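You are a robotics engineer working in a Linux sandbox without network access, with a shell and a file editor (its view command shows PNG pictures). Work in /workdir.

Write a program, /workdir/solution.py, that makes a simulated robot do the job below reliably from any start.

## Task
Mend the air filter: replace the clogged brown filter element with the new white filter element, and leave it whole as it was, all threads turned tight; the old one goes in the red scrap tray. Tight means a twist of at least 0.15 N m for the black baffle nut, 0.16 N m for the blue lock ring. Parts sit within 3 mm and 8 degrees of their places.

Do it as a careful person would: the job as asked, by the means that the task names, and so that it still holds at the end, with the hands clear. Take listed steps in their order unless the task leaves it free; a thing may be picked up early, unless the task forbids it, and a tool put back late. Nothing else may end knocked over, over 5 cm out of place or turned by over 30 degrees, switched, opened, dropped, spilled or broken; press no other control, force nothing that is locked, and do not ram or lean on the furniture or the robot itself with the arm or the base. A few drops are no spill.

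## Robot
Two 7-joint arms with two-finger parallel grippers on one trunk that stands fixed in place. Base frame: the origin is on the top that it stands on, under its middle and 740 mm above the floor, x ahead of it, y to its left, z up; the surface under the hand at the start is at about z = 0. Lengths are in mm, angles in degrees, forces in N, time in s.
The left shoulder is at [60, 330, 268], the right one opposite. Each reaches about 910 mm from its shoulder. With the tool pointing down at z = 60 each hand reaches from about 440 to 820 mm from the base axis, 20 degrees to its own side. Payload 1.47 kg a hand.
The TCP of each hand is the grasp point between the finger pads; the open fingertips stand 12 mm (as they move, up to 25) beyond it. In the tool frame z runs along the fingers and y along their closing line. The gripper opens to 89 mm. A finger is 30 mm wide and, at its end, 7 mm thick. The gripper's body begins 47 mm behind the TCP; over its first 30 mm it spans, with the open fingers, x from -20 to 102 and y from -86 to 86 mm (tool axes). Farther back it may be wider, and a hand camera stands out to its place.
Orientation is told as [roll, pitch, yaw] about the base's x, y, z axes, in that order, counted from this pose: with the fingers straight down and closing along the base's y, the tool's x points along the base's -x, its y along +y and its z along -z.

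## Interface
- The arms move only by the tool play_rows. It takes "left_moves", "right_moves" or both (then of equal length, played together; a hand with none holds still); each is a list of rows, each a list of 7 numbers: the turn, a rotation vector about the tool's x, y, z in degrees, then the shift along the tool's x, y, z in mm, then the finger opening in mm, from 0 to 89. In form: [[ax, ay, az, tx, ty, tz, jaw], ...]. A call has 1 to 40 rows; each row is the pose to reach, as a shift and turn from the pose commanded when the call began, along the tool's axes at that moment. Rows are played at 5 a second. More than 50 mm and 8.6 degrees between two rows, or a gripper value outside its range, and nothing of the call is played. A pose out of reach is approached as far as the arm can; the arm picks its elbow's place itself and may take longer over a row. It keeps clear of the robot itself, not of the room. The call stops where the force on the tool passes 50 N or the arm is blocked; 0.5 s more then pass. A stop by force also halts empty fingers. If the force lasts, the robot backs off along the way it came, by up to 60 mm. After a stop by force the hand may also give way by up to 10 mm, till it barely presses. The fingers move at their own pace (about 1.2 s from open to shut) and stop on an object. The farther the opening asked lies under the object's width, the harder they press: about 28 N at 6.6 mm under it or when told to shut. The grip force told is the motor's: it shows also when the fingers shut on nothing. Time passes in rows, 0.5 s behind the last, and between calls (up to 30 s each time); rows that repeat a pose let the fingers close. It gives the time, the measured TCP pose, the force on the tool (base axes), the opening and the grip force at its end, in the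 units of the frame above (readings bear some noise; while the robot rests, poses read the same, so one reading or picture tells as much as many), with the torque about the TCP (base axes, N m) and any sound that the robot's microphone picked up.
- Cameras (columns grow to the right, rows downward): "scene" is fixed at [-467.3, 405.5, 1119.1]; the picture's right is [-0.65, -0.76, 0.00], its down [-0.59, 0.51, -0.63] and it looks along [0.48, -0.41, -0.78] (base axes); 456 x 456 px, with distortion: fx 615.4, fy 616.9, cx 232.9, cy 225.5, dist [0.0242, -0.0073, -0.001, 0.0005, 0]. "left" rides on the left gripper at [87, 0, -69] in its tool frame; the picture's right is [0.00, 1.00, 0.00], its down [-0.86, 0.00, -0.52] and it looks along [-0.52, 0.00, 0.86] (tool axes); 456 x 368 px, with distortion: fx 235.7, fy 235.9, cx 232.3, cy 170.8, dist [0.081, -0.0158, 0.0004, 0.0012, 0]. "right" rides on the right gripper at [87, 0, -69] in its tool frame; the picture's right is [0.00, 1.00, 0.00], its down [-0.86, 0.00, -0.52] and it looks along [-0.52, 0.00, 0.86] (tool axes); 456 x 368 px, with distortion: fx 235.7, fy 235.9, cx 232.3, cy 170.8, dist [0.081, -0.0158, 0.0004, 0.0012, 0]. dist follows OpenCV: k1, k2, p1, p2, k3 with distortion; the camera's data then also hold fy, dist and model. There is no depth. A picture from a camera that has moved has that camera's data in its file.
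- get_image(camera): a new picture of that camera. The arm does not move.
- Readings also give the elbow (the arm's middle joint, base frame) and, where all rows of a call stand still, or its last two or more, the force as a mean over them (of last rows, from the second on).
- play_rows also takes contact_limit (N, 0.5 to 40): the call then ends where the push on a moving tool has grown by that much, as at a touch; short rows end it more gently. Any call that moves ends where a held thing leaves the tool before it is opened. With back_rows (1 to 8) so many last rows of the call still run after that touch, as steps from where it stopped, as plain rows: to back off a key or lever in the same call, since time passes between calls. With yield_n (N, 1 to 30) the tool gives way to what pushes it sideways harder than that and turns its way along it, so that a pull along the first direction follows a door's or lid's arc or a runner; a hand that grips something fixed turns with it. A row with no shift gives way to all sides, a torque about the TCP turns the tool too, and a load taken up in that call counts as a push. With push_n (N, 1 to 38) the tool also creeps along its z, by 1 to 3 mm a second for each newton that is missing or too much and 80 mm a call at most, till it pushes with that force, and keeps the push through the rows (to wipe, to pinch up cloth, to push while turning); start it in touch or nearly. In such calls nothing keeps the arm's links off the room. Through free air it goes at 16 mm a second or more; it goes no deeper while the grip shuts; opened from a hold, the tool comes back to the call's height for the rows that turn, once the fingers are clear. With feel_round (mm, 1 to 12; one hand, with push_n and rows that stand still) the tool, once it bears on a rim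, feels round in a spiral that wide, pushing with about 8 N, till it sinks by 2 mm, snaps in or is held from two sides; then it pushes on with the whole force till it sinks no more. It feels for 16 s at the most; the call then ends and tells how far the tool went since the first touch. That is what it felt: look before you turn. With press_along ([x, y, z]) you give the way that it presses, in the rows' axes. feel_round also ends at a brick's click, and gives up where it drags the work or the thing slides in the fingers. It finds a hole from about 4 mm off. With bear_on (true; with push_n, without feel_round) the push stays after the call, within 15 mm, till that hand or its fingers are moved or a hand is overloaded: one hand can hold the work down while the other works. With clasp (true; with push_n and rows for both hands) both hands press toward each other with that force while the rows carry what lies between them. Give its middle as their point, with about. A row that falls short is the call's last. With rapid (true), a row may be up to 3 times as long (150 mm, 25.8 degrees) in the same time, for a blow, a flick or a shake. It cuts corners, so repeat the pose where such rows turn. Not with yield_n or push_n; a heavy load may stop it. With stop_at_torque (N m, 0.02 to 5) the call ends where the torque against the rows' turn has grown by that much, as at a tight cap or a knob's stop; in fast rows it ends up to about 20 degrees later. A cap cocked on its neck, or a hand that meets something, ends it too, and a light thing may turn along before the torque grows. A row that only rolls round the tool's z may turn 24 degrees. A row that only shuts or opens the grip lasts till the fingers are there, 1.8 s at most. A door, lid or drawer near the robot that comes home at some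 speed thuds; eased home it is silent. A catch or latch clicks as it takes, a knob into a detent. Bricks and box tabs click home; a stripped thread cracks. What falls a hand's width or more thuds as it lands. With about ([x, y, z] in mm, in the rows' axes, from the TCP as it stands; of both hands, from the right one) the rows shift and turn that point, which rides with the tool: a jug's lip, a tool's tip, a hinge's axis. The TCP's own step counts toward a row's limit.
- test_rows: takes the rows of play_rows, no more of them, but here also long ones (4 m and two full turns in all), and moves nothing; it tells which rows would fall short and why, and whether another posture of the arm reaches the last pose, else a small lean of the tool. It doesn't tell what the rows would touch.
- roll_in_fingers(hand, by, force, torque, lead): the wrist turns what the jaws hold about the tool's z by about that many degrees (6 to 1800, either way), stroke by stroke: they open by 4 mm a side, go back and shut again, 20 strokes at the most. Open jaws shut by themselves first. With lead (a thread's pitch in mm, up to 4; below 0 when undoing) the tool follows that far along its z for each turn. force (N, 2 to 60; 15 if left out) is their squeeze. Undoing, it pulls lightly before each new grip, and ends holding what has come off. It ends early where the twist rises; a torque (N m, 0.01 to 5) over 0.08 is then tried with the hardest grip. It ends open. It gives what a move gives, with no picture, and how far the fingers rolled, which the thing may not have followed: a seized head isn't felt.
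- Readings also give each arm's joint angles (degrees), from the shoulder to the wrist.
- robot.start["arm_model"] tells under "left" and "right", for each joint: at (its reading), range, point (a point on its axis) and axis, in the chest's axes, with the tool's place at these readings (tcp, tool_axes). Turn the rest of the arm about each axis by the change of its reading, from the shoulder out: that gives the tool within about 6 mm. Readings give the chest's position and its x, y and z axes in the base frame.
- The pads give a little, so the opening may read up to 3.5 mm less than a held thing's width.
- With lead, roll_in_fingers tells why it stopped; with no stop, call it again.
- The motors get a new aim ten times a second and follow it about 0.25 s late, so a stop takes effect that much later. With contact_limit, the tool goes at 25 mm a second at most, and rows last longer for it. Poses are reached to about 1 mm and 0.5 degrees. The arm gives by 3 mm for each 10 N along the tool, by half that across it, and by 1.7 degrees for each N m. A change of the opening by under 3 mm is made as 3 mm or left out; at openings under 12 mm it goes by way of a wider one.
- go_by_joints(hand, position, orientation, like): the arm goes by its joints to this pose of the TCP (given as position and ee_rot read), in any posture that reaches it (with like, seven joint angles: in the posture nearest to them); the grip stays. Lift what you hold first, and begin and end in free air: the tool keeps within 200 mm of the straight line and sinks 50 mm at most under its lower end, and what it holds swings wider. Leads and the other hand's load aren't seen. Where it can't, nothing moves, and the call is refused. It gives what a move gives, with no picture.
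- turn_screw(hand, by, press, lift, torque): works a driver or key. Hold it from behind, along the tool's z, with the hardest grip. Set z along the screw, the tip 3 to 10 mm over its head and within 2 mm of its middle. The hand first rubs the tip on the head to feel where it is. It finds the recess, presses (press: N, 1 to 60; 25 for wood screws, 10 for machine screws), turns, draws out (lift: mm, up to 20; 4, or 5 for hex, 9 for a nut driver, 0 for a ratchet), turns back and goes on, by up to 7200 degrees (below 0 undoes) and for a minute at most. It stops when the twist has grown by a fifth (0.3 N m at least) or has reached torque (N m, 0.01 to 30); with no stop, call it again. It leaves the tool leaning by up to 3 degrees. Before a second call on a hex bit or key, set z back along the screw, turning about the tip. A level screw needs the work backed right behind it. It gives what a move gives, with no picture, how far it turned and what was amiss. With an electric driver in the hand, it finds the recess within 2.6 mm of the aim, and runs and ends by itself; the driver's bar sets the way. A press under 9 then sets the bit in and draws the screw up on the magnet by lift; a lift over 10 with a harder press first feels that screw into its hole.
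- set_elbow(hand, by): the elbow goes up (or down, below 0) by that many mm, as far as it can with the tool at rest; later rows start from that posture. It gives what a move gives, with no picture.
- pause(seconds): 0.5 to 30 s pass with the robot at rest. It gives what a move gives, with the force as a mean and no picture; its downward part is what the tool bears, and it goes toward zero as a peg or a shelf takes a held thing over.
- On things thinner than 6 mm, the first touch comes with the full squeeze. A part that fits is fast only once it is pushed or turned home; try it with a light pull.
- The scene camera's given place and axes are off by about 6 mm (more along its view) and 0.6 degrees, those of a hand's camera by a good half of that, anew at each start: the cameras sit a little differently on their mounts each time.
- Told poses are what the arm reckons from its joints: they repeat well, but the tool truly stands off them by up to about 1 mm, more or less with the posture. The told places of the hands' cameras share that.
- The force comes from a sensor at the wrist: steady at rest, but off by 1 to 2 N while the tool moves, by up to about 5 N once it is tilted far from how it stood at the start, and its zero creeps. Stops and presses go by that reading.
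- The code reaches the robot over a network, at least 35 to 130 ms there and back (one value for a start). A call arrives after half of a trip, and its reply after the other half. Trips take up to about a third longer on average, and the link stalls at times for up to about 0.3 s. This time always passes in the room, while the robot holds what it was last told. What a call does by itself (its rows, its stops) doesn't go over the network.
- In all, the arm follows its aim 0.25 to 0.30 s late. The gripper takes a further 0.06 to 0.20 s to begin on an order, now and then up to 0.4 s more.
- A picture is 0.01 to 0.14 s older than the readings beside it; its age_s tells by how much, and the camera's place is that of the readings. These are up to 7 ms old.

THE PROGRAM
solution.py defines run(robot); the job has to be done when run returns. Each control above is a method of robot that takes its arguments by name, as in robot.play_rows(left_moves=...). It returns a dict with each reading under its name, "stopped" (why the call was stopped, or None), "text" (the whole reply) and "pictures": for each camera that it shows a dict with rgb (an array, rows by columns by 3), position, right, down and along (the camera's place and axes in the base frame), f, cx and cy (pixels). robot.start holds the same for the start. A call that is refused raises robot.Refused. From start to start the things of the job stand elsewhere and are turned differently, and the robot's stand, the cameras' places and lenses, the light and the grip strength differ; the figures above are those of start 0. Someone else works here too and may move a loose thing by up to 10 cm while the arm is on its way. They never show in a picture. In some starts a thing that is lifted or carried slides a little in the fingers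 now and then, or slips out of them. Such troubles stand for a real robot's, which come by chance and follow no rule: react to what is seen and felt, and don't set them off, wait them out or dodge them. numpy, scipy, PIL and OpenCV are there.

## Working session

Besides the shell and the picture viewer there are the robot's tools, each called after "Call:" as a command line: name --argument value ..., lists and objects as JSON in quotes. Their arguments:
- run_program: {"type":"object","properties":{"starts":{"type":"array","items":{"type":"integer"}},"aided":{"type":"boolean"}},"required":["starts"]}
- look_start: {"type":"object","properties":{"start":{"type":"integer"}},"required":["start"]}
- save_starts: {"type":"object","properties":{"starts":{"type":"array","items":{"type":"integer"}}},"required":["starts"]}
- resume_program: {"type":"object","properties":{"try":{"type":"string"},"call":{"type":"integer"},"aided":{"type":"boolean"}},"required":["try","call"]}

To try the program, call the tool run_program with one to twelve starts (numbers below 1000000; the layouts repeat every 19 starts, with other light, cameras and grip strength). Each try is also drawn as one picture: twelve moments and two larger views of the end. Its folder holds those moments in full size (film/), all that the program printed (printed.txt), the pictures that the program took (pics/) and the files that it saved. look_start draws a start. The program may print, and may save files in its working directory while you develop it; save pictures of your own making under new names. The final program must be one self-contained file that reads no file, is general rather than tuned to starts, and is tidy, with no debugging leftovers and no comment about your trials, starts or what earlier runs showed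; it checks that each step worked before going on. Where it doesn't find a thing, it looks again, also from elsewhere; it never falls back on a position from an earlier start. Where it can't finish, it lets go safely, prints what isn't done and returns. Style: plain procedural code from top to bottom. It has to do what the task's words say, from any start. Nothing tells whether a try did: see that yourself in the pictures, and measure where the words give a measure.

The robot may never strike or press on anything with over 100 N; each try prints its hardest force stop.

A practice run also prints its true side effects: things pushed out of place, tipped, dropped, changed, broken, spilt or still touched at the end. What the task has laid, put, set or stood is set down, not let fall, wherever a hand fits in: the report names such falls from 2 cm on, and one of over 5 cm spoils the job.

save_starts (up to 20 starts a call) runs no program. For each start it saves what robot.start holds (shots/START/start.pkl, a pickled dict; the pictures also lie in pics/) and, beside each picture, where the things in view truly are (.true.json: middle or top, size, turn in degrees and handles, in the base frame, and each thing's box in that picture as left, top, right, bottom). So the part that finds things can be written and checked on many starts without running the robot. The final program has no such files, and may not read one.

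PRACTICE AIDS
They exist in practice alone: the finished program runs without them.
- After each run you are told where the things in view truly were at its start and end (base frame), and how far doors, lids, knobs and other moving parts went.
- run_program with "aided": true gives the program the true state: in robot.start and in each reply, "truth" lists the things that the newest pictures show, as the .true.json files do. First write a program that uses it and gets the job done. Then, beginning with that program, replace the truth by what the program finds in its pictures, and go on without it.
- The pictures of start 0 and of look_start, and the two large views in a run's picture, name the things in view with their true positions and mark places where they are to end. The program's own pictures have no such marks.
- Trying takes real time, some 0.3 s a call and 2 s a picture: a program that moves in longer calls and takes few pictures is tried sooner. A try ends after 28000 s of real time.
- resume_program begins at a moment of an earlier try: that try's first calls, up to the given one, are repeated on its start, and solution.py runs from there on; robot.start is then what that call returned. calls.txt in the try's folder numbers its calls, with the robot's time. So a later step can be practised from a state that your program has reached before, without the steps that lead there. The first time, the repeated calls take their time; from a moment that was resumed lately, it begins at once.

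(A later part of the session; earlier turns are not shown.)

```bash
cd /workdir; sed -n 330,830p dev/main.py
```

```text
def obstacles(without=None):
    """The known things, but for one, as upright cylinders (x, y, radius, top)."""
    things = list(ROBOT_BODIES)
    if job.axis is not None:
        things += [(*job.axis[:2], 30, 70), (*job.axis[:2], 22, filter_top()), (*job.axis[:2], 58, 48)]
    if TRAY.middle is not None and without is not TRAY:
        things.append((*TRAY.middle[:2], 76, TRAY.rim))
    for part in PARTS:
        if part.foot is not None and part is not without and not on_filter(part):
            things.append((*part.foot[:2], part.radius, part.foot[2] + part.height))
    return np.array(things, float)


def map_cells(points):
    cells = np.round((points[..., :2] - MAP_POINTS[0, 0, :2]) / MAP_CELL).astype(int)
    return tuple(np.moveaxis(np.clip(cells, 0, np.array(MAP_POINTS.shape[:2]) - 1), -1, 0))


def room_at(points):
    """The level distance to the nearest clutter that is none of the job's things."""
    cells = map_cells(points)
    return job.room[cells] + job.lean[cells] * points[..., 2] + 1000 * (points[..., 2] > 320)


def clearance(poses, jaw, without=None):
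    """For each pose, the least gap between the hand, taken as balls, and the known things or the clutter."""
    balls = np.array([(0, side * (jaw / 2 + out), z, radius) for side in (-1, 1)
                      for out, z, radius in ((3, 10, 15), (10, -15, 17), (22, -55, 22))]
                     + [(0, -18, -105, 38), (0, 18, -105, 38), (0, 0, -160, 48), (0, 0, -230, 55), (0, 0, -280, 65),
                        (55, 0, -100, 25), (88, 0, -80, 32)])
    centres = poses[:, None, :3] + balls[:, :3] @ tool_axes(poses[:, 3], poses[:, 4]).transpose(0, 2, 1)
    things = obstacles(without)
    gaps = np.maximum(apart(centres[:, :, None], things) - things[:, 2], centres[..., 2:] - things[:, 3]).min(2)
    return (np.minimum(gaps, room_at(centres)) - balls[:, 3]).min(1)


def crowding(gaps, wanted):
    """The cost of having less room than wanted. The hand's model is generous, yet far too little is ruled out."""
    return np.where(gaps < -20, np.inf, np.maximum(wanted - gaps, 0) + 3 * np.maximum(-gaps, 0))


def wrist_of(poses):
    return poses[..., :3] - 270 * tool_axes(poses[..., 3], poses[..., 4])[..., 2]


def cramp(poses):
    """How much too near to the shoulder or the trunk the wrist is, so that rows would push the elbow out."""
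    wrists = wrist_of(poses)
    return np.maximum(285 - apart(wrists, LEFT_SHOULDER), 0) + np.maximum(90 - wrists[..., 0], 0)


def slack(part):
    """The room kept under a carried part, in case it slides in the fingers."""
    return 10 + 0.3 * part.height


def cross_over(goal):
    """Goes to the pose at a height, by a place with room to turn where that is needed."""
    start = job.pose
    routes = [[goal]] + [[pose_of(at(place, start[2]), *start[3:]), pose_of(at(place, goal[2]), *goal[3:]), goal]
                         for place in TURNING_PLACES]

    def effort(route):
        way = np.vstack([line(a, b) for a, b in zip([start] + route, route)])
        return len(way) + np.maximum(20 - clearance(way, job.jaw), 0).sum()

    for route in sorted(routes, key=effort):
        try:
            for corner in route:
                swing_to(corner)
            return
        except NoWay:
            continue
    raise NoWay(f"there is no way to {np.round(goal[:3])}")


def travel(goal):
    """Goes to the pose over the top of everything. The hand is steeply pitched only over the way's ends."""
    height = filter_top() + 42
    if job.held:
        height = filter_top() + job.held.part.grip + 8 * (job.held.part is GUARD) + slack(job.held.part)
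    start, end = (raised(pose, max(height - pose[2], 0)) for pose in (job.pose, goal))
    first, last = less_pitched(start), less_pitched(end)
    if start[2] > job.pose[2] + 1:
        if cramp(start) and start[4] == first[4]:
            swing_to(start)
        else:
            move(start, 20)
    if start[4] != first[4]:
        swing_to(first)
    cross_over(last)
    if end[4] != last[4]:
        swing_to(end)
    if end[2] > goal[2] + 1:
        if cramp(goal):
            swing_to(goal)
        elif feel(goal, 5, 8):
            raise Trouble("the hand met something on its way down")


def best_pose(poses, costs):
    """The index of the cheapest pose in reach. Poses like those tried or refused in this step come last."""
    costs = costs + 0.4 * cramp(poses)
    for tried in job.tried_poses:
        costs = costs + 30 * (abs(poses - tried).max(1) < 20)
    for refused in job.refused_poses:
        costs = costs + 30 * (apart(wrist_of(poses), wrist_of(refused)) < 45)
    for index in np.argsort(costs)[:min(np.isfinite(costs).sum(), 40)]:
        if posture(poses[index]) is not None and posture(raised(poses[index], 110)) is not None:
            job.tried_poses.append(poses[index])
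            return index
    raise NoWay(f"the hand cannot get to {np.round(poses[costs.argmin(), :3])}")


def overlook(place, height, turn=0):
    """Brings the hand to that height over the place, or near there where it has room, turned by about that much."""
    poses = np.array([pose_of(at(place, height) + shift, yaw) for yaw in range(0, 270, 15)
                      for shift in square_grid(45, 45)])
    costs = crowding(clearance(poses, job.jaw) - 20, 5) + 0.3 * apart(poses, place)
    travel(poses[best_pose(poses, costs + 0.05 * abs(abs(poses[:, 3] - job.pose[3]) - turn))])


# ------------------------------------------------------------------------------------------------ pictures

def bare_table(slopes, rgb):
    """Mask of the bare table: the largest smooth stretch that reaches into the picture's upper half."""
    slope = np.linalg.norm(cv2.GaussianBlur(np.dstack(slopes), (0, 0), 1.0), axis=2)
    smooth = (slope < max(0.011, 2.5 * np.median(slope))).astype(np.uint8)
    _, labels = cv2.connectedComponents(cv2.erode(smooth, cv2.getStructuringElement(cv2.MORPH_ELLIPSE, (9, 9))))
    upper = slice(len(labels) // 2)
    sizes = np.bincount(labels[upper].ravel(), weights=rgb[upper].min(2).ravel(), minlength=2)
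    table = (labels == 1 + sizes[1:].argmax()).astype(np.uint8)
    return cv2.dilate(table, cv2.getStructuringElement(cv2.MORPH_ELLIPSE, (13, 13))).astype(np.float32)


def tones_against(rgb, bare):
    """Brightness, warmth and greenness against the table nearby, which cancels light and colour cast."""
    weight = cv2.GaussianBlur(bare, (0, 0), 20)[..., None]
    usual = np.median(rgb[bare > 0] if bare.any() else rgb[:, 0], 0)
    table = (cv2.GaussianBlur(rgb * bare[..., None], (0, 0), 20) + 0.01 * usual) / (weight + 0.01)
    mix = np.float32([[1 / 3, 1, -0.5], [1 / 3, 0, 1], [1 / 3, -1, -0.5]])
    return np.log((rgb + 10) / (table + 10)) @ mix


def tone_mask(view, tone):
    return ((view.tones > tone[0]) & (view.tones < tone[1])).all(2).astype(np.float32)


def make_view(picture):
    rgb = cv2.GaussianBlur(picture["rgb"].astype(np.float32), (0, 0), 0.8)
    level = cv2.GaussianBlur(rgb, (0, 0), 4) + 25
    mix = np.float32([[1 / 3, 1.2, -0.6], [1 / 3, 0, 1.2], [1 / 3, -1.2, -0.6]])
    slopes = [cv2.Sobel(rgb, cv2.CV_32F, dx, 1 - dx) / 8 / level @ mix for dx in (1, 0)]
    bare = bare_table(slopes, rgb)
    return Record(slopes=slopes, bare=bare, tones=tones_against(rgb, bare),
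                  told_eye=np.array(picture["position"], float),
                  told_axes=np.column_stack([picture[key] for key in ("right", "down", "along")]),
                  matrix=np.array([[picture["f"], 0, picture["cx"]],
                                   [0, picture.get("fy", picture["f"]), picture["cy"]], [0, 0, 1]]),
                  dist=np.array(picture.get("dist", np.zeros(5)), float))


def mount_view(view, mount):
    """Corrects the camera's told place by the shift and turn that it has on its mount."""
    view.eye = view.told_eye + view.told_axes @ mount[:3]
    view.axes = view.told_axes @ Rotation.from_rotvec(mount[3:], degrees=True).as_matrix()
    return view


def look():
    """Takes a picture with the left hand's camera and prepares it."""
    return mount_view(make_view(job.robot.get_image(camera="left")["pictures"]["left"]), job.mount)


def views_around(place, height):
    """Pictures from above the place, and then from further off, for as long as more are asked for."""
    for count, pose in enumerate([None, None] + SURVEY_POSES + FURTHER_POSES):
        try:
            if pose is None:
                overlook(place, height + 50 * count, 90 * count)
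            else:
                travel(np.array(pose, float))
        except NoWay:
            continue
        yield look()


def project(view, points):
    local = (points - view.eye) @ view.axes
    x, y = np.moveaxis(np.clip(local[..., :2] / np.maximum(local[..., 2:], 1), -1.3, 1.3), -1, 0)
    k1, k2, p1, p2, k3 = view.dist
    r2 = x * x + y * y
    gain = 1 + r2 * (k1 + r2 * (k2 + r2 * k3))
    bent = np.stack([x * gain + 2 * p1 * x * y + p2 * (r2 + 2 * x * x),
                     y * gain + 2 * p2 * x * y + p1 * (r2 + 2 * y * y)], -1)
    return bent * np.diag(view.matrix)[:2] + view.matrix[:2, 2]


def back_project(view, pixels, height):
    flat = cv2.undistortPoints(np.reshape(pixels, (-1, 1, 2)).astype(float), view.matrix, view.dist)[:, 0]
    rays = np.column_stack([flat, np.ones(len(flat))]) @ view.axes.T
    points = view.eye + rays * ((height - view.eye[2]) / np.minimum(rays[:, 2:], -0.05))
    return points.reshape(np.shape(pixels)[:-1] + (3,))


def sample(image, pixels):
    flat = pixels.reshape(-1, pixels.shape[-2], 2).astype(np.float32)
    return cv2.remap(image, flat, None, cv2.INTER_LINEAR, borderValue=0).reshape(pixels.shape[:-1] + image.shape[2:])


# ------------------------------------------------------------------------------------------------ fitting outlines

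def outline(view, section, foot, axis):
    """The edges that a round part shows in the view, as points with their tangents."""
    eye = view.eye - foot + [0.01, 0.02, 0.03]
    side = unit(eye - axis * (eye @ axis))
    frame = np.array([side, np.cross(axis, side), axis])
    eye = frame @ eye
    corners = np.array(section, float)
    runs = np.roll(corners, -1, 0) - corners
    normals = unit(runs)[:, ::-1] * [1, -1]
    points, tangents = [], []
    for (r, z), run, normal, before in zip(corners, runs, normals, np.roll(normals, 1, 0)):
        cos, sin, _ = circle(1, int(12 + 2.4 * r)).T
        facing = [n[0] * (eye[0] * cos - r) + n[1] * (eye[2] - z) > 0 for n in (normal, before)]
        rim = (facing[0] | facing[1] if normal @ before < 0.5 else facing[0] ^ facing[1]) & (r > 0)
        points.append(np.column_stack([r * cos, r * sin, z + 0 * cos])[rim])
        tangents.append(np.column_stack([-sin, cos, 0 * cos])[rim])
        cos = (r - normal[1] * (eye[2] - z) / max(normal[0], 1e-6)) / eye[0]
        if normal[0] > 0 and abs(cos) < 1:
            count = int(np.hypot(*run) / 2.5) + 1
            radii, heights = ([r, z] + run * (np.arange(count)[:, None] + 0.5) / count).T
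            for sin in np.sqrt(1 - cos * cos) * np.array([-1, 1]):
                points.append(np.column_stack([radii * cos, radii * sin, heights]))
                tangents.append(np.tile(unit(np.array([run[0] * cos, run[0] * sin, run[1]])), (count, 1)))
    points, tangents = np.vstack(points), np.vstack(tangents)
    solid = cv2.fillPoly(np.zeros((700, 200), np.uint8), [np.int32(np.round(corners * 5 + [0, 100]))], 1)
    solid = cv2.erode(solid, np.ones((3, 3), np.uint8))
    rays = points + unit(eye - points) * np.arange(1.0, 90.0)[:, None, None]
    hidden = sample(solid, np.dstack([np.hypot(rays[..., 0], rays[..., 1]) * 5, rays[..., 2] * 5 + 100])).any(0)
    return Record(view=view, foot=foot, points=points[~hidden] @ frame + foot, tangents=tangents[~hidden] @ frame)


def moved(edges, foot, turn=np.eye(3)):
    return Record(view=edges.view, foot=foot, points=(edges.points - edges.foot) @ turn.T + foot,
                  tangents=edges.tangents @ turn.T)


def image_normals(edges):
    step = unit(project(edges.view, edges.points + 0.3 * edges.tangents) - project(edges.view, edges.points))
    return step[..., ::-1] * [1, -1]


def edge_strength(view, pixels, normals):
    """How much the picture changes across and along an expected edge."""
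    slope_x, slope_y = (sample(slope, pixels) for slope in view.slopes)
    nx, ny = normals[..., :1], normals[..., 1:]
    return np.linalg.norm(slope_x * nx + slope_y * ny, axis=-1), np.linalg.norm(slope_x * ny - slope_y * nx, axis=-1)


def edge_score(edges, shifts=np.zeros((1, 3))):
    """For each shift of an outline, from 0 to 1, how well it lies on the picture's edges."""
    across, along = edge_strength(edges.view, project(edges.view, edges.points + shifts[:, None]), image_normals(edges))
    clean = np.maximum(across - along, 0)
    return (clean / (clean + 0.025)).mean(1)


def match_edges(edges, reach=2.0):
    """For each outline point the nearby edge of the picture: its pixel, its normal and a weight."""
    pixels, normals = project(edges.view, edges.points), image_normals(edges)
    steps = np.arange(-reach, reach + 0.01, 0.25)
    across, along = edge_strength(edges.view, pixels + steps[:, None, None] * normals, normals)
    best, top = across.argmax(0), across.max(0)
    crest = np.maximum(across - 0.8 * top, 0)
    offsets = steps @ crest / (crest.sum(0) + 1e-9)
    clean = np.maximum(top - along[best, np.arange(len(best))], 0)
    weights = clean / (clean + 0.03) * (best > 0) * (best < len(steps) - 1)
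    return pixels + offsets[:, None] * normals, normals, weights


def edge_errors(outlines, matches):
    return np.concatenate([((project(edges.view, edges.points) - pixels) * normals).sum(1) * weights
                           for edges, (pixels, normals, weights) in zip(outlines, matches)])


def best_shift(views, section, foot, axis, shifts):
    """The part, shifted to where its outline lies best: its foot, its axis and the edge score."""
    scores = np.mean([edge_score(outline(view, section, foot, axis), shifts) for view in views], 0)
    return Record(foot=foot + shifts[scores.argmax()], axis=axis, score=scores.max())


def fit_outline(views, section, guess, shifts, turn=0.0):
    """Refines the guess. It may move along the shifts and turn about the upright, each as far as is likely.
    The fit's merit counts the outline points that lie right on an edge, less a charge for every point."""
    outlines = [outline(view, section, guess.foot, guess.axis) for view in views]

    def placed(amounts):
        foot = guess.foot + amounts[1:] @ shifts
        rotation = Rotation.from_rotvec(amounts[0] * turn * UP, degrees=True).as_matrix()
        return [moved(edges, foot, rotation) for edges in outlines], rotation

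    amounts = np.zeros(1 + len(shifts))
    for reach in (3.0, 2.0, 1.75):
        matches = [match_edges(edges, reach) for edges in placed(amounts)[0]]
        amounts = least_squares(lambda a: np.append(edge_errors(placed(a)[0], matches), 0.5 * a), amounts,
                                loss="soft_l1", f_scale=0.4).x
    fitted, rotation = placed(amounts)
    weights = np.concatenate([weights for _, _, weights in matches])
    hits = weights * np.exp(-(edge_errors(fitted, matches) / (weights + 1e-9)) ** 2)
    return Record(foot=fitted[0].foot, axis=rotation @ guess.axis, merit=(hits - 0.2).sum(),
                  score=np.mean([edge_score(edges) for edges in fitted]))


def fit_resting(views, part, foot, axis, reach):
    """The best fit of the part where it rests in about that way, within reach of that foot."""
    section = section_of(part, foot, axis)
    guess = best_shift(views, section, foot, axis, square_grid(reach, 1))
    return fit_outline(views, section, guess, 3 * np.eye(3)[:2], turn=4.0 * (abs(axis[2]) < 0.9))


def best_fit(fits):
    return max(fits, key=lambda fit: fit.merit, default=Record(foot=None, axis=UP, score=0.0, merit=-np.inf))


# ------------------------------------------------------------------------------------------------ finding things

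def tone_spots(view, tone, radius, height, apron):
    """The places at that height where a circle of that radius has the tone and its surroundings have not, with
    open ground at the apron's distance. The clearest come first."""
    rows, columns = view.bare.shape
    centres = back_project(view, np.dstack(np.meshgrid(np.arange(0, columns, 2), np.arange(0, rows, 2))), height)

    def share(mask, middles, distance):
        return sample(mask, project(view, middles + circle(distance)[:, None, None])).mean(0)

    mask = tone_mask(view, tone)
    colour = cv2.GaussianBlur(share(mask, centres, radius) - share(mask, centres, 1.3 * radius + 9), (0, 0), 0.7)
    ground = share(np.maximum(view.bare, tone_mask(view, TRAY.tone)), centres * [1, 1, 0], apron)
    peaks = (colour > 0.2) & (ground > 0.2) & (colour >= cv2.dilate(colour, np.ones((7, 7), np.uint8)))
    spots = []
    for spot in centres[peaks][np.argsort(-(colour * np.sqrt(ground))[peaks])]:
        if not spots or apart(spots, spot).min() > 7:
            spots.append(spot)
    return spots


def spot_standing(view, part, floor, apron):
    """The best fit of the part standing upright at that height."""
    radius, height = part.patch
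    spots = tone_spots(view, part.tone, radius, floor + height, apron)
    return best_fit(fit_resting([view], part, at(spot, floor), UP, 7) for spot in spots[:6])


def spot_tray(view):
    """Notes the tray's place if the picture shows its whole rim. Returns whether it does."""
    mask = cv2.morphologyEx(tone_mask(view, TRAY.tone).astype(np.uint8), cv2.MORPH_CLOSE, np.ones((5, 5), np.uint8))
    for contour in cv2.findContours(mask, cv2.RETR_EXTERNAL, cv2.CHAIN_APPROX_NONE)[0]:
        box = cv2.minAreaRect(back_project(view, contour[:, 0], TRAY.rim)[:, :2].astype(np.float32))
        excess = np.sort(box[1]) - TRAY.size
        whole = contour.min() > 1 and (contour.max(0) < np.array(mask.shape[::-1]) - 2).all()
        if whole and excess.min() > -10 and excess.max() < 28:
            TRAY.middle, TRAY.corners = at(box[0], TRAY.floor), cv2.boxPoints(box)
            return True
    return False


def map_clutter(views):
    """Maps the open ground in reach, and the distance to whatever stands on the table besides the robot and the
    job's things. A front that faces the robot, short of the back wall, is the leaflet's, which leans away."""
    free = np.any([sample(view.bare, project(view, MAP_POINTS)) > 0.5 for view in views], 0)
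    x, y = MAP_POINTS[..., 0], MAP_POINTS[..., 1]
    job.ground = free | (apart(MAP_POINTS, TRAY.middle) < 95) | (apart(MAP_POINTS, NEW.foot) < 25)
    job.ground &= (x > 20) & (y < LEFT_LIMIT) & (apart(MAP_POINTS, LEFT_SHOULDER) > 170)
    known = [(job.axis, 105), (TRAY.middle, 100), (NEW.foot, 45)] + [(body, 120) for body in ROBOT_BODIES]
    for place, radius in known:
        free |= apart(MAP_POINTS, place) < radius
    free = (free | (x < 110)) & (y < LEFT_LIMIT)
    free = cv2.morphologyEx(free.astype(np.uint8), cv2.MORPH_CLOSE, np.ones((3, 3), np.uint8))
    outside, inside = (cv2.distanceTransform(mask, cv2.DIST_L2, 5) for mask in (free, 1 - free))
    job.room = MAP_CELL * (outside - inside)
    facing = np.clip(-np.gradient(cv2.GaussianBlur(job.room, (0, 0), 2), MAP_CELL, axis=0), 0, 1)
    job.lean = 0.4 * facing ** 2 * (x + facing * job.room < 520)


def set_filter_axis(place):
    job.axis = at(place, 0)
    for part in (GUARD, BOWL, NUT, OLD):
        part.foot = at(place, part.seat)


def survey():
    """Looks over the table from high up till it has found the filter, the new element and the tray.
    Returns the views, of which each further attempt takes more."""
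    views, guards, elements = [], [], []
    for pose in SURVEY_POSES + FURTHER_POSES:
        travel(np.array(pose, float))
        views.append(look())
        guards.append(spot_standing(views[-1], GUARD, GUARD.seat, 90))
        elements.append(spot_standing(views[-1], NEW, 0, 32))
        if TRAY.middle is None:
            spot_tray(views[-1])
        last = pose is FURTHER_POSES[-1]
        sure = 0.42 if last else 0.55
        found = {"filter": best_fit(guards).score > sure, NEW.name: best_fit(elements).score > sure,
                 "tray": TRAY.middle is not None}
        if all(found.values()) and (last or len(views) >= len(SURVEY_POSES) + job.attempt):
            set_filter_axis(best_fit(guards).foot)
            NEW.foot = best_fit(elements).foot
            return views
    raise Trouble("I cannot find the " + " or the ".join(name for name in found if not found[name]))


def calibrate():
    """Looks at the filter from all round, and fits its axis together with the camera's error on its mount."""
    foot, section = GUARD.foot, section_of(GUARD, GUARD.foot)
    outlines = []
    for pose in ((0, 0, 200, 262, 0), (0, 0, 172, WORK_YAW, 0), (0, 0, 200, 180, 0), (40, 40, 230, 100, 0),
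                 (40, 0, 185, 60, 30), (40, 0, 230, 0, 30)):
        travel(pose + pose_of(job.axis, 0))
        view = look()
        outlines.append(outline(view, section, best_shift([view], section, foot, UP, square_grid(16, 1)).foot, UP))
    matches = [match_edges(edges) for edges in outlines]

    def errors(guess):
        for edges in outlines:
            mount_view(edges.view, guess[:6])
        placed = [moved(edges, foot + [*guess[6:], 0]) for edges in outlines]
        return np.concatenate([guess[:3] / 8, guess[3:6] / 0.8, edge_errors(placed, matches)])

    guess = np.zeros(8)
    for _ in range(3):
        guess = least_squares(errors, guess, loss="soft_l1", f_scale=0.4).x
        seen = foot + [*guess[6:], 0]
        outlines = [outline(mount_view(edges.view, guess[:6]), section, seen, UP) for edges in outlines]
        matches = [match_edges(edges, 1.75) for edges in outlines]
    if np.median([edge_score(edges) for edges in outlines]) < 0.5:
        raise Trouble("the close views of the filter do not agree")
    job.mount = guess[:6]
    set_filter_axis(seen)


def find_things():
    views = survey()
    map_clutter(views)
    calibrate()
    map_clutter([mount_view(view, job.mount) for view in views])


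def find_tray():
    """Finds the tray anew, for it may have been moved. Returns the view that shows it."""
    for view in views_around(TRAY.middle, 225):
        if spot_tray(view):
            return view
    raise Trouble("I cannot find the tray")


def in_tray(place):
    return cv2.pointPolygonTest(TRAY.corners, place[:2].tolist(), True) > 5


def open_spots(view, part, radius, height):
    """The best few spots of the part's tone that are on open ground, where no other part stands."""
    others = [other for other in PARTS if other.foot is not None]
    return [spot for spot in tone_spots(view, part.tone, radius, height, part.radius + 25)
            if job.ground[map_cells(spot)] and all(apart(spot, other.foot) > other.radius for other in others)][:5]


def possible_rests(view, part):
    """The ways in which a lost part may rest, as foot, axis and how far off that may be: where the picture
    shows its tone, upright or fallen, or back on the filter."""
    rests = [(spot, UP, 8) for spot in open_spots(view, part, *part.patch)]
    for spot in open_spots(view, part, min(part.patch[0], 9), part.radius):
        for tilt in np.radians(part.tilts):
            for azimuth in range(0, 360, 12 if tilt < 3 else 360):
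                axis = np.sin(tilt) * direction(azimuth) + np.cos(tilt) * UP
                rests.append((spot - part.mark * axis, axis, 0.8 * part.radius))
    rests = [(at(foot, TRAY.floor * in_tray(foot) + extent(part, axis)[0]), axis, reach) for foot, axis, reach in rests]
    radius, height = part.patch
    if any(apart(spot, job.axis) < 12 for spot in tone_spots(view, part.tone, radius, part.seat + height, 100)):
        rests += [(at(job.axis, part.seat + proud), UP, 2) for proud in (0, 5, 10)]
    return rests


def best_rest(views, part, rests):
    guesses = [best_shift(views, section_of(part, foot, axis), foot, axis, square_grid(reach, 2))
               for foot, axis, reach in rests]
    guesses.sort(key=lambda guess: -guess.score)
    return best_fit(fit_resting(views, part, guess.foot, guess.axis, 2) for guess in guesses[:8])


def close_views(part, guess):
    """Two pictures of the place of the guess, from different sides."""
    views = []
    for height, turn in ((130, 0), (110, 90)):
        overlook(middle_of(part, guess.foot, guess.axis), guess.foot[2] + extent(part, guess.axis)[1] + height, turn)
        views.append(look())
    return views
```

```bash
cd /workdir; sed -n 830,1325p dev/main.py
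```

```text
def locate(part):
    """Finds a lost part and the way it rests. What looks like it from afar has to do so from close by, too."""
    set_jaw(89)
    for view in views_around(part.last_place, 260):
        rests = possible_rests(view, part)
        for _ in range(2):
            guess = best_rest([view], part, rests)
            if guess.score < part.sure - 0.1:
                break
            try:
                fit = best_rest(close_views(part, guess), part, rests)
            except NoWay:
                fit = best_fit([])
            if fit.score > part.sure and fit.merit > 0:
                part.foot, part.axis = fit.foot, fit.axis
                return
            rests = [(foot, axis, reach) for foot, axis, reach in rests
                     if apart(foot + part.mark * axis, guess.foot + part.mark * guess.axis) > 35]
    raise Trouble(f"I cannot find the {part.name}")


def see_again(part, view, reach):
    """Corrects the part's place by the view. Returns False, and takes it for lost, if it is not there."""
    fit = fit_resting([view], part, part.foot, part.axis, reach)
    part.last_place = part.foot
    part.foot, part.axis = (fit.foot if fit.score > min(part.sure, 0.42) else None), fit.axis
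    return part.foot is not None


# ------------------------------------------------------------------------------------------------ taking parts

def opening_for(part, width):
    return max(width + 20, 2 * part.radius + 10)


def lowest_grip(place, pitch):
    """The height of the TCP at which the fingertips just clear the ground at the place."""
    fingertips = 24.7 * np.cos(np.radians(pitch)) + 15 * np.sin(np.radians(abs(pitch)))
    return fingertips + 2.5 + TRAY.floor * in_tray(place)


def standing_grips(part):
    """Ways to take an upright part: the pose, the opening that holds it, the pitch for setting it down, a cost.
    Taken at the yaw at which it was set down, a part goes back on the filter turned as it was before."""
    grips = []
    for yaw in range(0, 285, 15):
        for pitch in (0, -15) if part is NUT else (0, -15, -25):
            place = part.foot + (part.grip - 12) * UP - 12 * tool_axes(yaw, pitch)[:, 2]
            cost = (0.1 if part in (BOWL, GUARD) else 0.02) * abs(yaw - part.yaw) + (0.5 + (part is NUT)) * abs(pitch)
            grips.append(Record(pose=pose_of(at(place, max(place[2], lowest_grip(part.foot, pitch))), yaw, pitch),
                                width=part.width, pitch=pitch, cost=cost))
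    return grips


def fallen_grips(part, foot, axis):
    """Ways to take a fallen part. Where its top points to the camera's side, pitching the hand stands it up;
    any other grip serves only to bring it to a better place."""
    tilt, heading = tilt_of(axis), np.degrees(np.arctan2(axis[1], axis[0]))
    grips = []
    for yaw in heading + np.arange(-360, 540, 90 if tilt < 135 else 15):
        facing = -direction(yaw) @ direction(heading) if tilt < 135 else 1
        by_ends = abs(facing) < 0.5
        if not -60 < yaw < 300 or by_ends and part not in (OLD, NEW):
            continue
        for pitch in (-30, -20, 0, 20):
            turn = min(tilt, STEEPEST_PITCH - pitch)
            turn *= facing > 0.5 and pitch <= 0 and tilt - turn < 85 and part is not OLD
            place = foot + (part.waist if turn or part.height > 50 else part.height / 2) * axis
            height = max(lowest_grip(place, pitch), place[2] + 10)
            grips.append(Record(pose=pose_of(at(place, height), yaw, pitch), pitch=pitch + turn,
                                width=part.height if by_ends else part.width, cost=15 - 0.15 * turn))
    return grips


def choose_grip(part):
    """The best way to take the part that leaves the hand enough room."""
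    if on_filter(part):
        return Record(pose=pose_of(part.foot + part.grip * UP, WORK_YAW), width=part.width, pitch=0.0)
    grips = standing_grips(part) if tilt_of(part.axis) < 10 else fallen_grips(part, part.foot, part.axis)
    if part is NEW and tilt_of(part.axis) >= 10:
        grips += fallen_grips(part, part.foot + part.height * part.axis, -part.axis)
    costs = []
    for grip in grips:
        way_down = np.array([raised(grip.pose, up) for up in (60, 30, 0)])
        costs.append(grip.cost + crowding(clearance(way_down, opening_for(part, grip.width), part).min(), 18))
    return grips[best_pose(np.array([grip.pose for grip in grips]), costs)]


def height_over(part):
    """The height of the TCP at which the fingers are clear of the part."""
    return part.foot[2] + extent(part, part.axis)[1] + 42


def hover_over(part):
    """Brings the open hand over the part and centres it there. Returns the grip."""
    for _ in range(6):
        if part.foot is None:
            locate(part)
        grip, foot = choose_grip(part), part.foot
        above = raised(grip.pose, height_over(part) - grip.pose[2])
        set_jaw(opening_for(part, grip.width))
        travel(above)
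        if on_filter(part):
            move(raised(above, -5))
            return grip
        if see_again(part, look(), 16):
            move(raised(above, -5) + pose_of(part.foot - foot, 0))
            if see_again(part, look(), 2):
                grip.pose = grip.pose + pose_of(part.foot - foot, 0)
                return grip
    raise Trouble(f"the {part.name} does not stay where I see it")


def held_foot():
    position, axes = read_pose()
    return position + axes @ job.held.foot


def seen_slide():
    """How far a picture shows the held part to be further out along the fingers than was thought."""
    views, foot, axes = [look()], held_foot(), read_pose()[1]
    axis, (_, across, along) = axes @ job.held.axis, axes.T
    section = section_of(job.held.part, foot, axis)
    guess = best_shift(views, section, foot, axis, np.arange(-10, slack(job.held.part), 0.5)[:, None] * along)
    fit = fit_outline(views, section, guess, np.array([0.5 * across, 3 * along]))
    return (fit.foot - foot) @ along - job.held.bias if fit.score > 0.35 else 0.0


def check_grip():
    """Allows for it where the held part has slid between the fingers."""
    slide = seen_slide()
    if abs(slide) > 0.8:
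        job.held.foot[2] += slide


def let_go():
    """Opens the fingers and draws them up off the part."""
    held, part = job.held, job.held.part
    part.foot = part.last_place = held_foot()
    part.axis, part.yaw = UP if held.upright else read_pose()[1] @ held.axis, job.pose[3]
    job.held = None
    set_jaw(opening_for(part, held.width))
    move(raised(job.pose, height_over(part) - job.pose[2]), 10)


def pick_up(part):
    """Takes the part as it rests, and lifts it off the filter or the table."""
    grip = hover_over(part)
    seated, foot = on_filter(part), part.foot
    if feel(grip.pose, 5, 5):
        move(raised(job.pose, 1))
    if job.pose[2] > grip.pose[2] + 6 or not squeeze(grip.width):
        part.foot, part.last_place = None, foot
        raise Trouble(f"the fingers did not get hold of the {part.name}")
    position, axes = read_pose()
    axis = part.axis @ tool_axes(*grip.pose[3:])
    middle = (middle_of(part, foot, part.axis) - position) @ axes * [1, 0, 1]
    job.held = Record(part=part, foot=middle - part.height / 2 * axis, axis=axis, upright=tilt_of(part.axis) < 10,
                      width=grip.width, pitch=grip.pitch, bias=0.0)
    job.held.bias = seen_slide()
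    part.foot = None
    if seated and part.home is None:
        part.home = held_foot()
    gripping = job.pose
    if feel(raised(gripping, (part.entry - foot[2] if seated else 10) + 5), 5, 10):
        follow(line(job.pose, gripping, 5))
        let_go()
        if seated and part.thread:
            free_from_catch(part.thread)
        raise Trouble(f"the {part.name} did not come off")


# ------------------------------------------------------------------------------------------------ placing parts

def holding_pose(place, yaw):
    """The pose in which the held part rests on that place."""
    held = job.held
    axes = tool_axes(yaw, held.pitch)
    axis = axes @ held.axis
    foot = place + at(-held.part.height / 2 * axis, extent(held.part, axis)[0])
    return pose_of(foot - axes @ held.foot, yaw, held.pitch)


def lower_onto(place, yaw):
    """Lowers the held part till it rests on the place, and lets it go."""
    travel(holding_pose(place + slack(job.held.part) * UP, yaw))
    check_grip()
    resting = holding_pose(place, yaw)
    if not feel(raised(resting, -10), 1.5, 3) or job.pose[2] > resting[2] + 14:
        raise Trouble(f"the {job.held.part.name} did not come down where I expected")
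    let_go()


def free_spot(part):
    """A place on bare table for the held part, near the filter but clear of the work to come, and a yaw. A part
    that lies with its top away from the camera is best turned round, so that the next grip can stand it up."""
    places = np.array([(x, y, 0) for x in range(140, 480, 15) for y in range(-130, 330, 15)], float)
    things = obstacles()
    gaps = np.minimum((apart(places[:, None], things) - things[:, 2]).min(1), room_at(places)) - part.radius
    costs = 0.1 * apart(places, job.axis) + 2 * np.maximum((45 if job.held.upright else 75) - gaps, 0)
    costs += 0.3 * np.maximum(340 - apart(places, LEFT_SHOULDER), 0)
    for place, distance in ((job.axis, 150), (TRAY.middle, 140), (NEW.foot, 130)):
        if place is not None:
            costs += np.maximum(distance - apart(places, place), 0) * part.height / 60
    yaws = (WORK_YAW, 240, 255, 270, 210, 195, 180, 45, 15)
    poses = np.vstack([holding_pose(np.zeros(3), yaw) + np.pad(places, ((0, 0), (0, 2))) for yaw in yaws])
    gaps = clearance(poses, opening_for(part, job.held.width))
    liked_yaw = WORK_YAW - 180 * (job.held.axis[0] < -0.7)
    costs = np.tile(costs, len(yaws)) + 2 * crowding(gaps, 25) + 0.1 * abs(poses[:, 3] - liked_yaw)
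    costs += 0.8 * cramp(poses) + 1.5 * cramp(less_pitched(poses)) * (job.held.pitch > CARRYING_PITCH)
    best = best_pose(poses, costs)
    return places[best % len(places)], poses[best, 3]


def take(part):
    """Gets the part into the hand, upright. One that has fallen over is first stood up on a free spot."""
    for _ in range(6):
        if not job.held:
            if part.thread and on_filter(part):
                unscrew(part.thread)
            pick_up(part)
        if job.held.upright:
            return
        lower_onto(*free_spot(part))
        part.foot = None
    raise Trouble(f"the {part.name} does not stand up")


def set_aside(part):
    take(part)
    lower_onto(*free_spot(part))
    if not see_again(part, look(), 10):
        raise Trouble(f"the {part.name} does not stand where I put it")


def scrap(part):
    """Lays the part in the tray, unless it has come down there by itself, and checks that it is inside."""
    if not job.held:
        if part.foot is None:
            locate(part)
        if not in_tray(middle_of(part, part.foot, part.axis)):
            pick_up(part)
    if job.held:
        find_tray()
        poses = np.array([holding_pose(TRAY.middle, yaw) for yaw in range(0, 270, 15)])
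        gaps = clearance(poses, opening_for(part, job.held.width), without=TRAY)
        best = best_pose(poses, crowding(gaps, 25) + 0.02 * abs(poses[:, 3] - job.pose[3]))
        lower_onto(TRAY.middle, poses[best, 3])
    if not see_again(part, find_tray(), 25) or not in_tray(middle_of(part, part.foot, part.axis)):
        raise Trouble(f"the {part.name} is not in the tray")


def seen_height(part):
    """The height of the part's foot on the filter's axis as a picture shows it, or None."""
    views, foot = [look()], at(job.axis, part.seat)
    section = section_of(part, foot)
    guess = best_shift(views, section, foot, UP, np.arange(-8, 14, 0.5)[:, None] * UP)
    fit = fit_outline(views, section, guess, np.diag([0.3, 0.5, 3]))
    return fit.foot[2] if fit.score > 0.42 else None


def check_seat(part):
    """Checks that the part is down in its seat; if one picture does not show it, those from other sides may."""
    for count in range(3):
        if count:
            overlook(job.axis, height_over(part) + 30, 45)
        height = seen_height(part)
        if height is not None and height < part.seat + 3.5:
            part.foot = at(job.axis, part.seat)
            return
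    part.foot = None
    raise Trouble(f"the {part.name} is not down in its seat")


def insert(part):
    """Lowers the part into its seat. Each time it bears on a rim, the place of the touch and the sideways
    push tell more about where the way in lies."""
    take(part)
    seat = at((OLD if part is NEW else part).home, part.seat)
    travel(holding_pose(at(seat, part.entry + slack(part)), WORK_YAW))
    check_grip()
    rest = read_force()
    offsets = square_grid(6, 0.25)
    belief = 1 / (1 + (offsets ** 2).sum(1) / 1.5) ** 2
    lets_in = apart(offsets[:, None], offsets) < 0.9
    rim, near_home = part.entry, 0
    for _ in range(16):
        aim = seat + offsets[(lets_in @ belief).argmax()]
        move(holding_pose(at(aim, held_foot()[2] - 1), WORK_YAW))
        feel(holding_pose(aim - 8 * UP, WORK_YAW), 1.2, 3)
        push = (read_force() - rest) * [1, 1, 0]
        check_grip()
        foot = held_foot()
        near_home += foot[2] < part.seat + 4
        if foot[2] < part.seat + 1.3 or near_home == 3:
            let_go()
            check_seat(part)
            return
        towards = offsets - (at(foot, part.seat) - seat)
        if foot[2] < rim - 8:
            rim = foot[2]
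            belief = np.sqrt(belief / belief.max()) / (1 + (towards ** 2).sum(1) / 3) ** 2
        belief = belief * (1.1 - np.exp(-(apart(towards, (0, 0)) / 0.9) ** 4))
        belief = belief * np.exp(min(np.linalg.norm(push), 2) * unit(towards) @ unit(push))
        move(raised(job.pose, 6), 3)
    lower_onto(*free_spot(part))
    raise Trouble(f"the {part.name} does not go into its seat")


# ------------------------------------------------------------------------------------------------ threads

def thread_pose(thread, yaw, undone):
    """The pose that grips a thread's part when that is undone by so many degrees."""
    height = thread.height + thread.lead * np.clip(undone / 360, 0, thread.turns)
    return pose_of(at(job.axis, height) + thread.offset * direction(yaw), yaw, thread.pitch)


def thread_arc(thread, yaw, follows=True, turn=7.5):
    """The poses round the thread from the hand's yaw to that one, along the lead if the part follows."""
    yaws = np.linspace(job.pose[3], yaw, max(int(np.ceil(abs(yaw - job.pose[3]) / turn)), 1) + 1)[1:]
    return np.array([thread_pose(thread, yaw, thread.undone + follows * (yaw - job.pose[3])) for yaw in yaws])


def reach_for_thread(thread, yaw):
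    pose = thread_pose(thread, yaw, thread.undone)
    travel(raised(pose, filter_top() + 45 - pose[2]))
    set_jaw(thread.width + 11)
    move(raised(job.pose, -5))
    if feel(pose, 5, 8):
        raise Trouble(f"the fingers do not get down to the {thread.name}")


def grip_thread(thread):
    if not squeeze(thread.width):
        raise Trouble(f"the fingers did not get hold of the {thread.name}")


def stroke(thread, way, **limits):
    """Grips the part, turns it along the way and lets it go. Returns True if a limit ended the stroke."""
    start = job.pose[3]
    grip_thread(thread)
    stopped = follow(way, **limits)
    thread.undone += job.pose[3] - start
    set_jaw(thread.width + 11)
    return stopped


def swing_back(thread, yaw):
    follow(thread_arc(thread, yaw, follows=False))
    track(0.3)


def leave_thread():
    move(raised(job.pose, filter_top() + 45 - job.pose[2]), 15)


def unscrew(thread):
    """Undoes what is left of a thread, stroke by stroke, and a little more. Lifting the part is the check."""
    low, high = thread.yaws
    free = 360 * thread.turns + 45
    thread.undone = max(thread.undone, 0)
    if thread.undone > free - 60:
        return
    reach_for_thread(thread, low)
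    for _ in range(int(free / (high - low)) + 6):
        stroke(thread, thread_arc(thread, min(high, low + free - thread.undone)), contact_limit=30)
        if thread.undone > free - 5:
            leave_thread()
            return
        swing_back(thread, low)
    raise Trouble(f"the {thread.name} does not turn")


def free_from_catch(thread):
    """A part that will not lift off has turns left, or is caught on the thread's start and has to be turned in
    a little before it can be undone."""
    low, high = thread.yaws
    reach_for_thread(thread, high)
    stroke(thread, thread_arc(thread, low), stop_at_torque=thread.needed)
    leave_thread()
    thread.undone -= 300


def run_down(thread):
    """Turns the part on, stroke by stroke, till the twist rises."""
    low, high = thread.yaws
    thread.undone = 360 * thread.turns
    reach_for_thread(thread, high)
    stopped = False
    while not stopped and thread.undone > -900:
        way = thread_arc(thread, low, turn=7.5 if thread.undone > 200 else 3.0)
        stopped = stroke(thread, raised(way, -0.5), stop_at_torque=thread.aim)
        swing_back(thread, high)


def wrench(thread):
    """Turns the part on in small steps till the twist aimed at stands. Returns the highest twist at rest."""
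    low, high = thread.yaws
    free, most = read_twist(), -ANY
    grip_thread(thread)
    for pose in thread_arc(thread, low, follows=False, turn=2.0):
        follow(np.array([pose] * 3))
        most = max(most, read_twist())
        if most - free > thread.aim:
            break
    set_jaw(thread.width + 11)
    twist = most - max(free, read_twist())
    swing_back(thread, high)
    return twist


def screw_on(part):
    """Sets the part on its thread and turns it tight. Checks both the number of turns and the twist."""
    thread = part.thread
    insert(part)
    run_down(thread)
    if thread.undone > 180:
        raise Trouble(f"the {thread.name} jams before it is home")
    twist = 0
    for _ in range(5):
        twist = max(twist, wrench(thread))
        if twist > thread.needed + 0.05:
            break
    leave_thread()
    if twist < thread.needed + 0.02:
        raise Trouble(f"the {thread.name} does not get tight")
    print(f"The {thread.name} is tight at {twist:.2f} N m.")


# ------------------------------------------------------------------------------------------------ the job

def begin(robot):
    vars(job).update(robot=robot, reply=robot.start, pose=np.zeros(5), jaw=89.0, held=None, mount=np.zeros(6),
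                     axis=None, room=np.full(MAP_POINTS.shape[:2], 500.0), lean=np.zeros(MAP_POINTS.shape[:2]),
                     tried_poses=[], refused_poses=[], attempt=0)
    for part in PARTS:
        vars(part).update(foot=None, axis=UP, yaw=WORK_YAW, last_place=None, home=None)
    RING_THREAD.undone = NUT_THREAD.undone = 0
    TRAY.middle = None
    adopt_measured_pose()


def back_off():
    """After a trouble: opens the fingers unless they carry a part, and rises clear."""
    if not job.held and job.reply["left_grasp_force"] > 3:
        set_jaw(min(job.reply["left_gripper_width"] + 15, 89))
    move(raised(job.pose, np.clip(filter_top() + 60 - job.pose[2], 0, 60)), 10)


def carry_out(step, *things):
    """Does the step, and tries again after a trouble. Returns whether it worked."""
    job.tried_poses, job.refused_poses = [], []
    for attempt in range(ATTEMPTS):
        job.attempt = attempt
        try:
            if attempt:
                back_off()
            step(*things)
            return True
        except (Trouble, job.robot.Refused) as trouble:
            print(f"Trouble: {trouble}.")
    return False


def stand_down():
    """Sets down what the hand holds, and draws it clear of everything."""
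    back_off()
    if job.held:
        lower_onto(*free_spot(job.held.part))
    overlook(job.pose, 260)


def run(robot):
    steps = [("move the right arm out of the way", put_right_arm_away),
             ("find the filter, the new element and the tray", find_things),
             ("unscrew the lock ring", unscrew, RING_THREAD),
             ("take off the bowl guard with the lock ring", set_aside, GUARD),
             ("take off the bowl", set_aside, BOWL),
             ("unscrew the baffle nut", unscrew, NUT_THREAD),
             ("take off the baffle nut", set_aside, NUT),
             ("put the clogged element in the tray", scrap, OLD),
             ("fit the new element", insert, NEW),
             ("screw the baffle nut on tight", screw_on, NUT),
             ("fit the bowl", insert, BOWL),
             ("fit the bowl guard and screw the lock ring on tight", screw_on, GUARD)]
    begin(robot)
    while steps and carry_out(*steps[0][1:]):
        steps.pop(0)
    if not carry_out(stand_down):
        steps.append(("draw the hand clear",))
    print("Not done: " + "; ".join(step[0] for step in steps) + "." if steps else "The filter is mended.")
```

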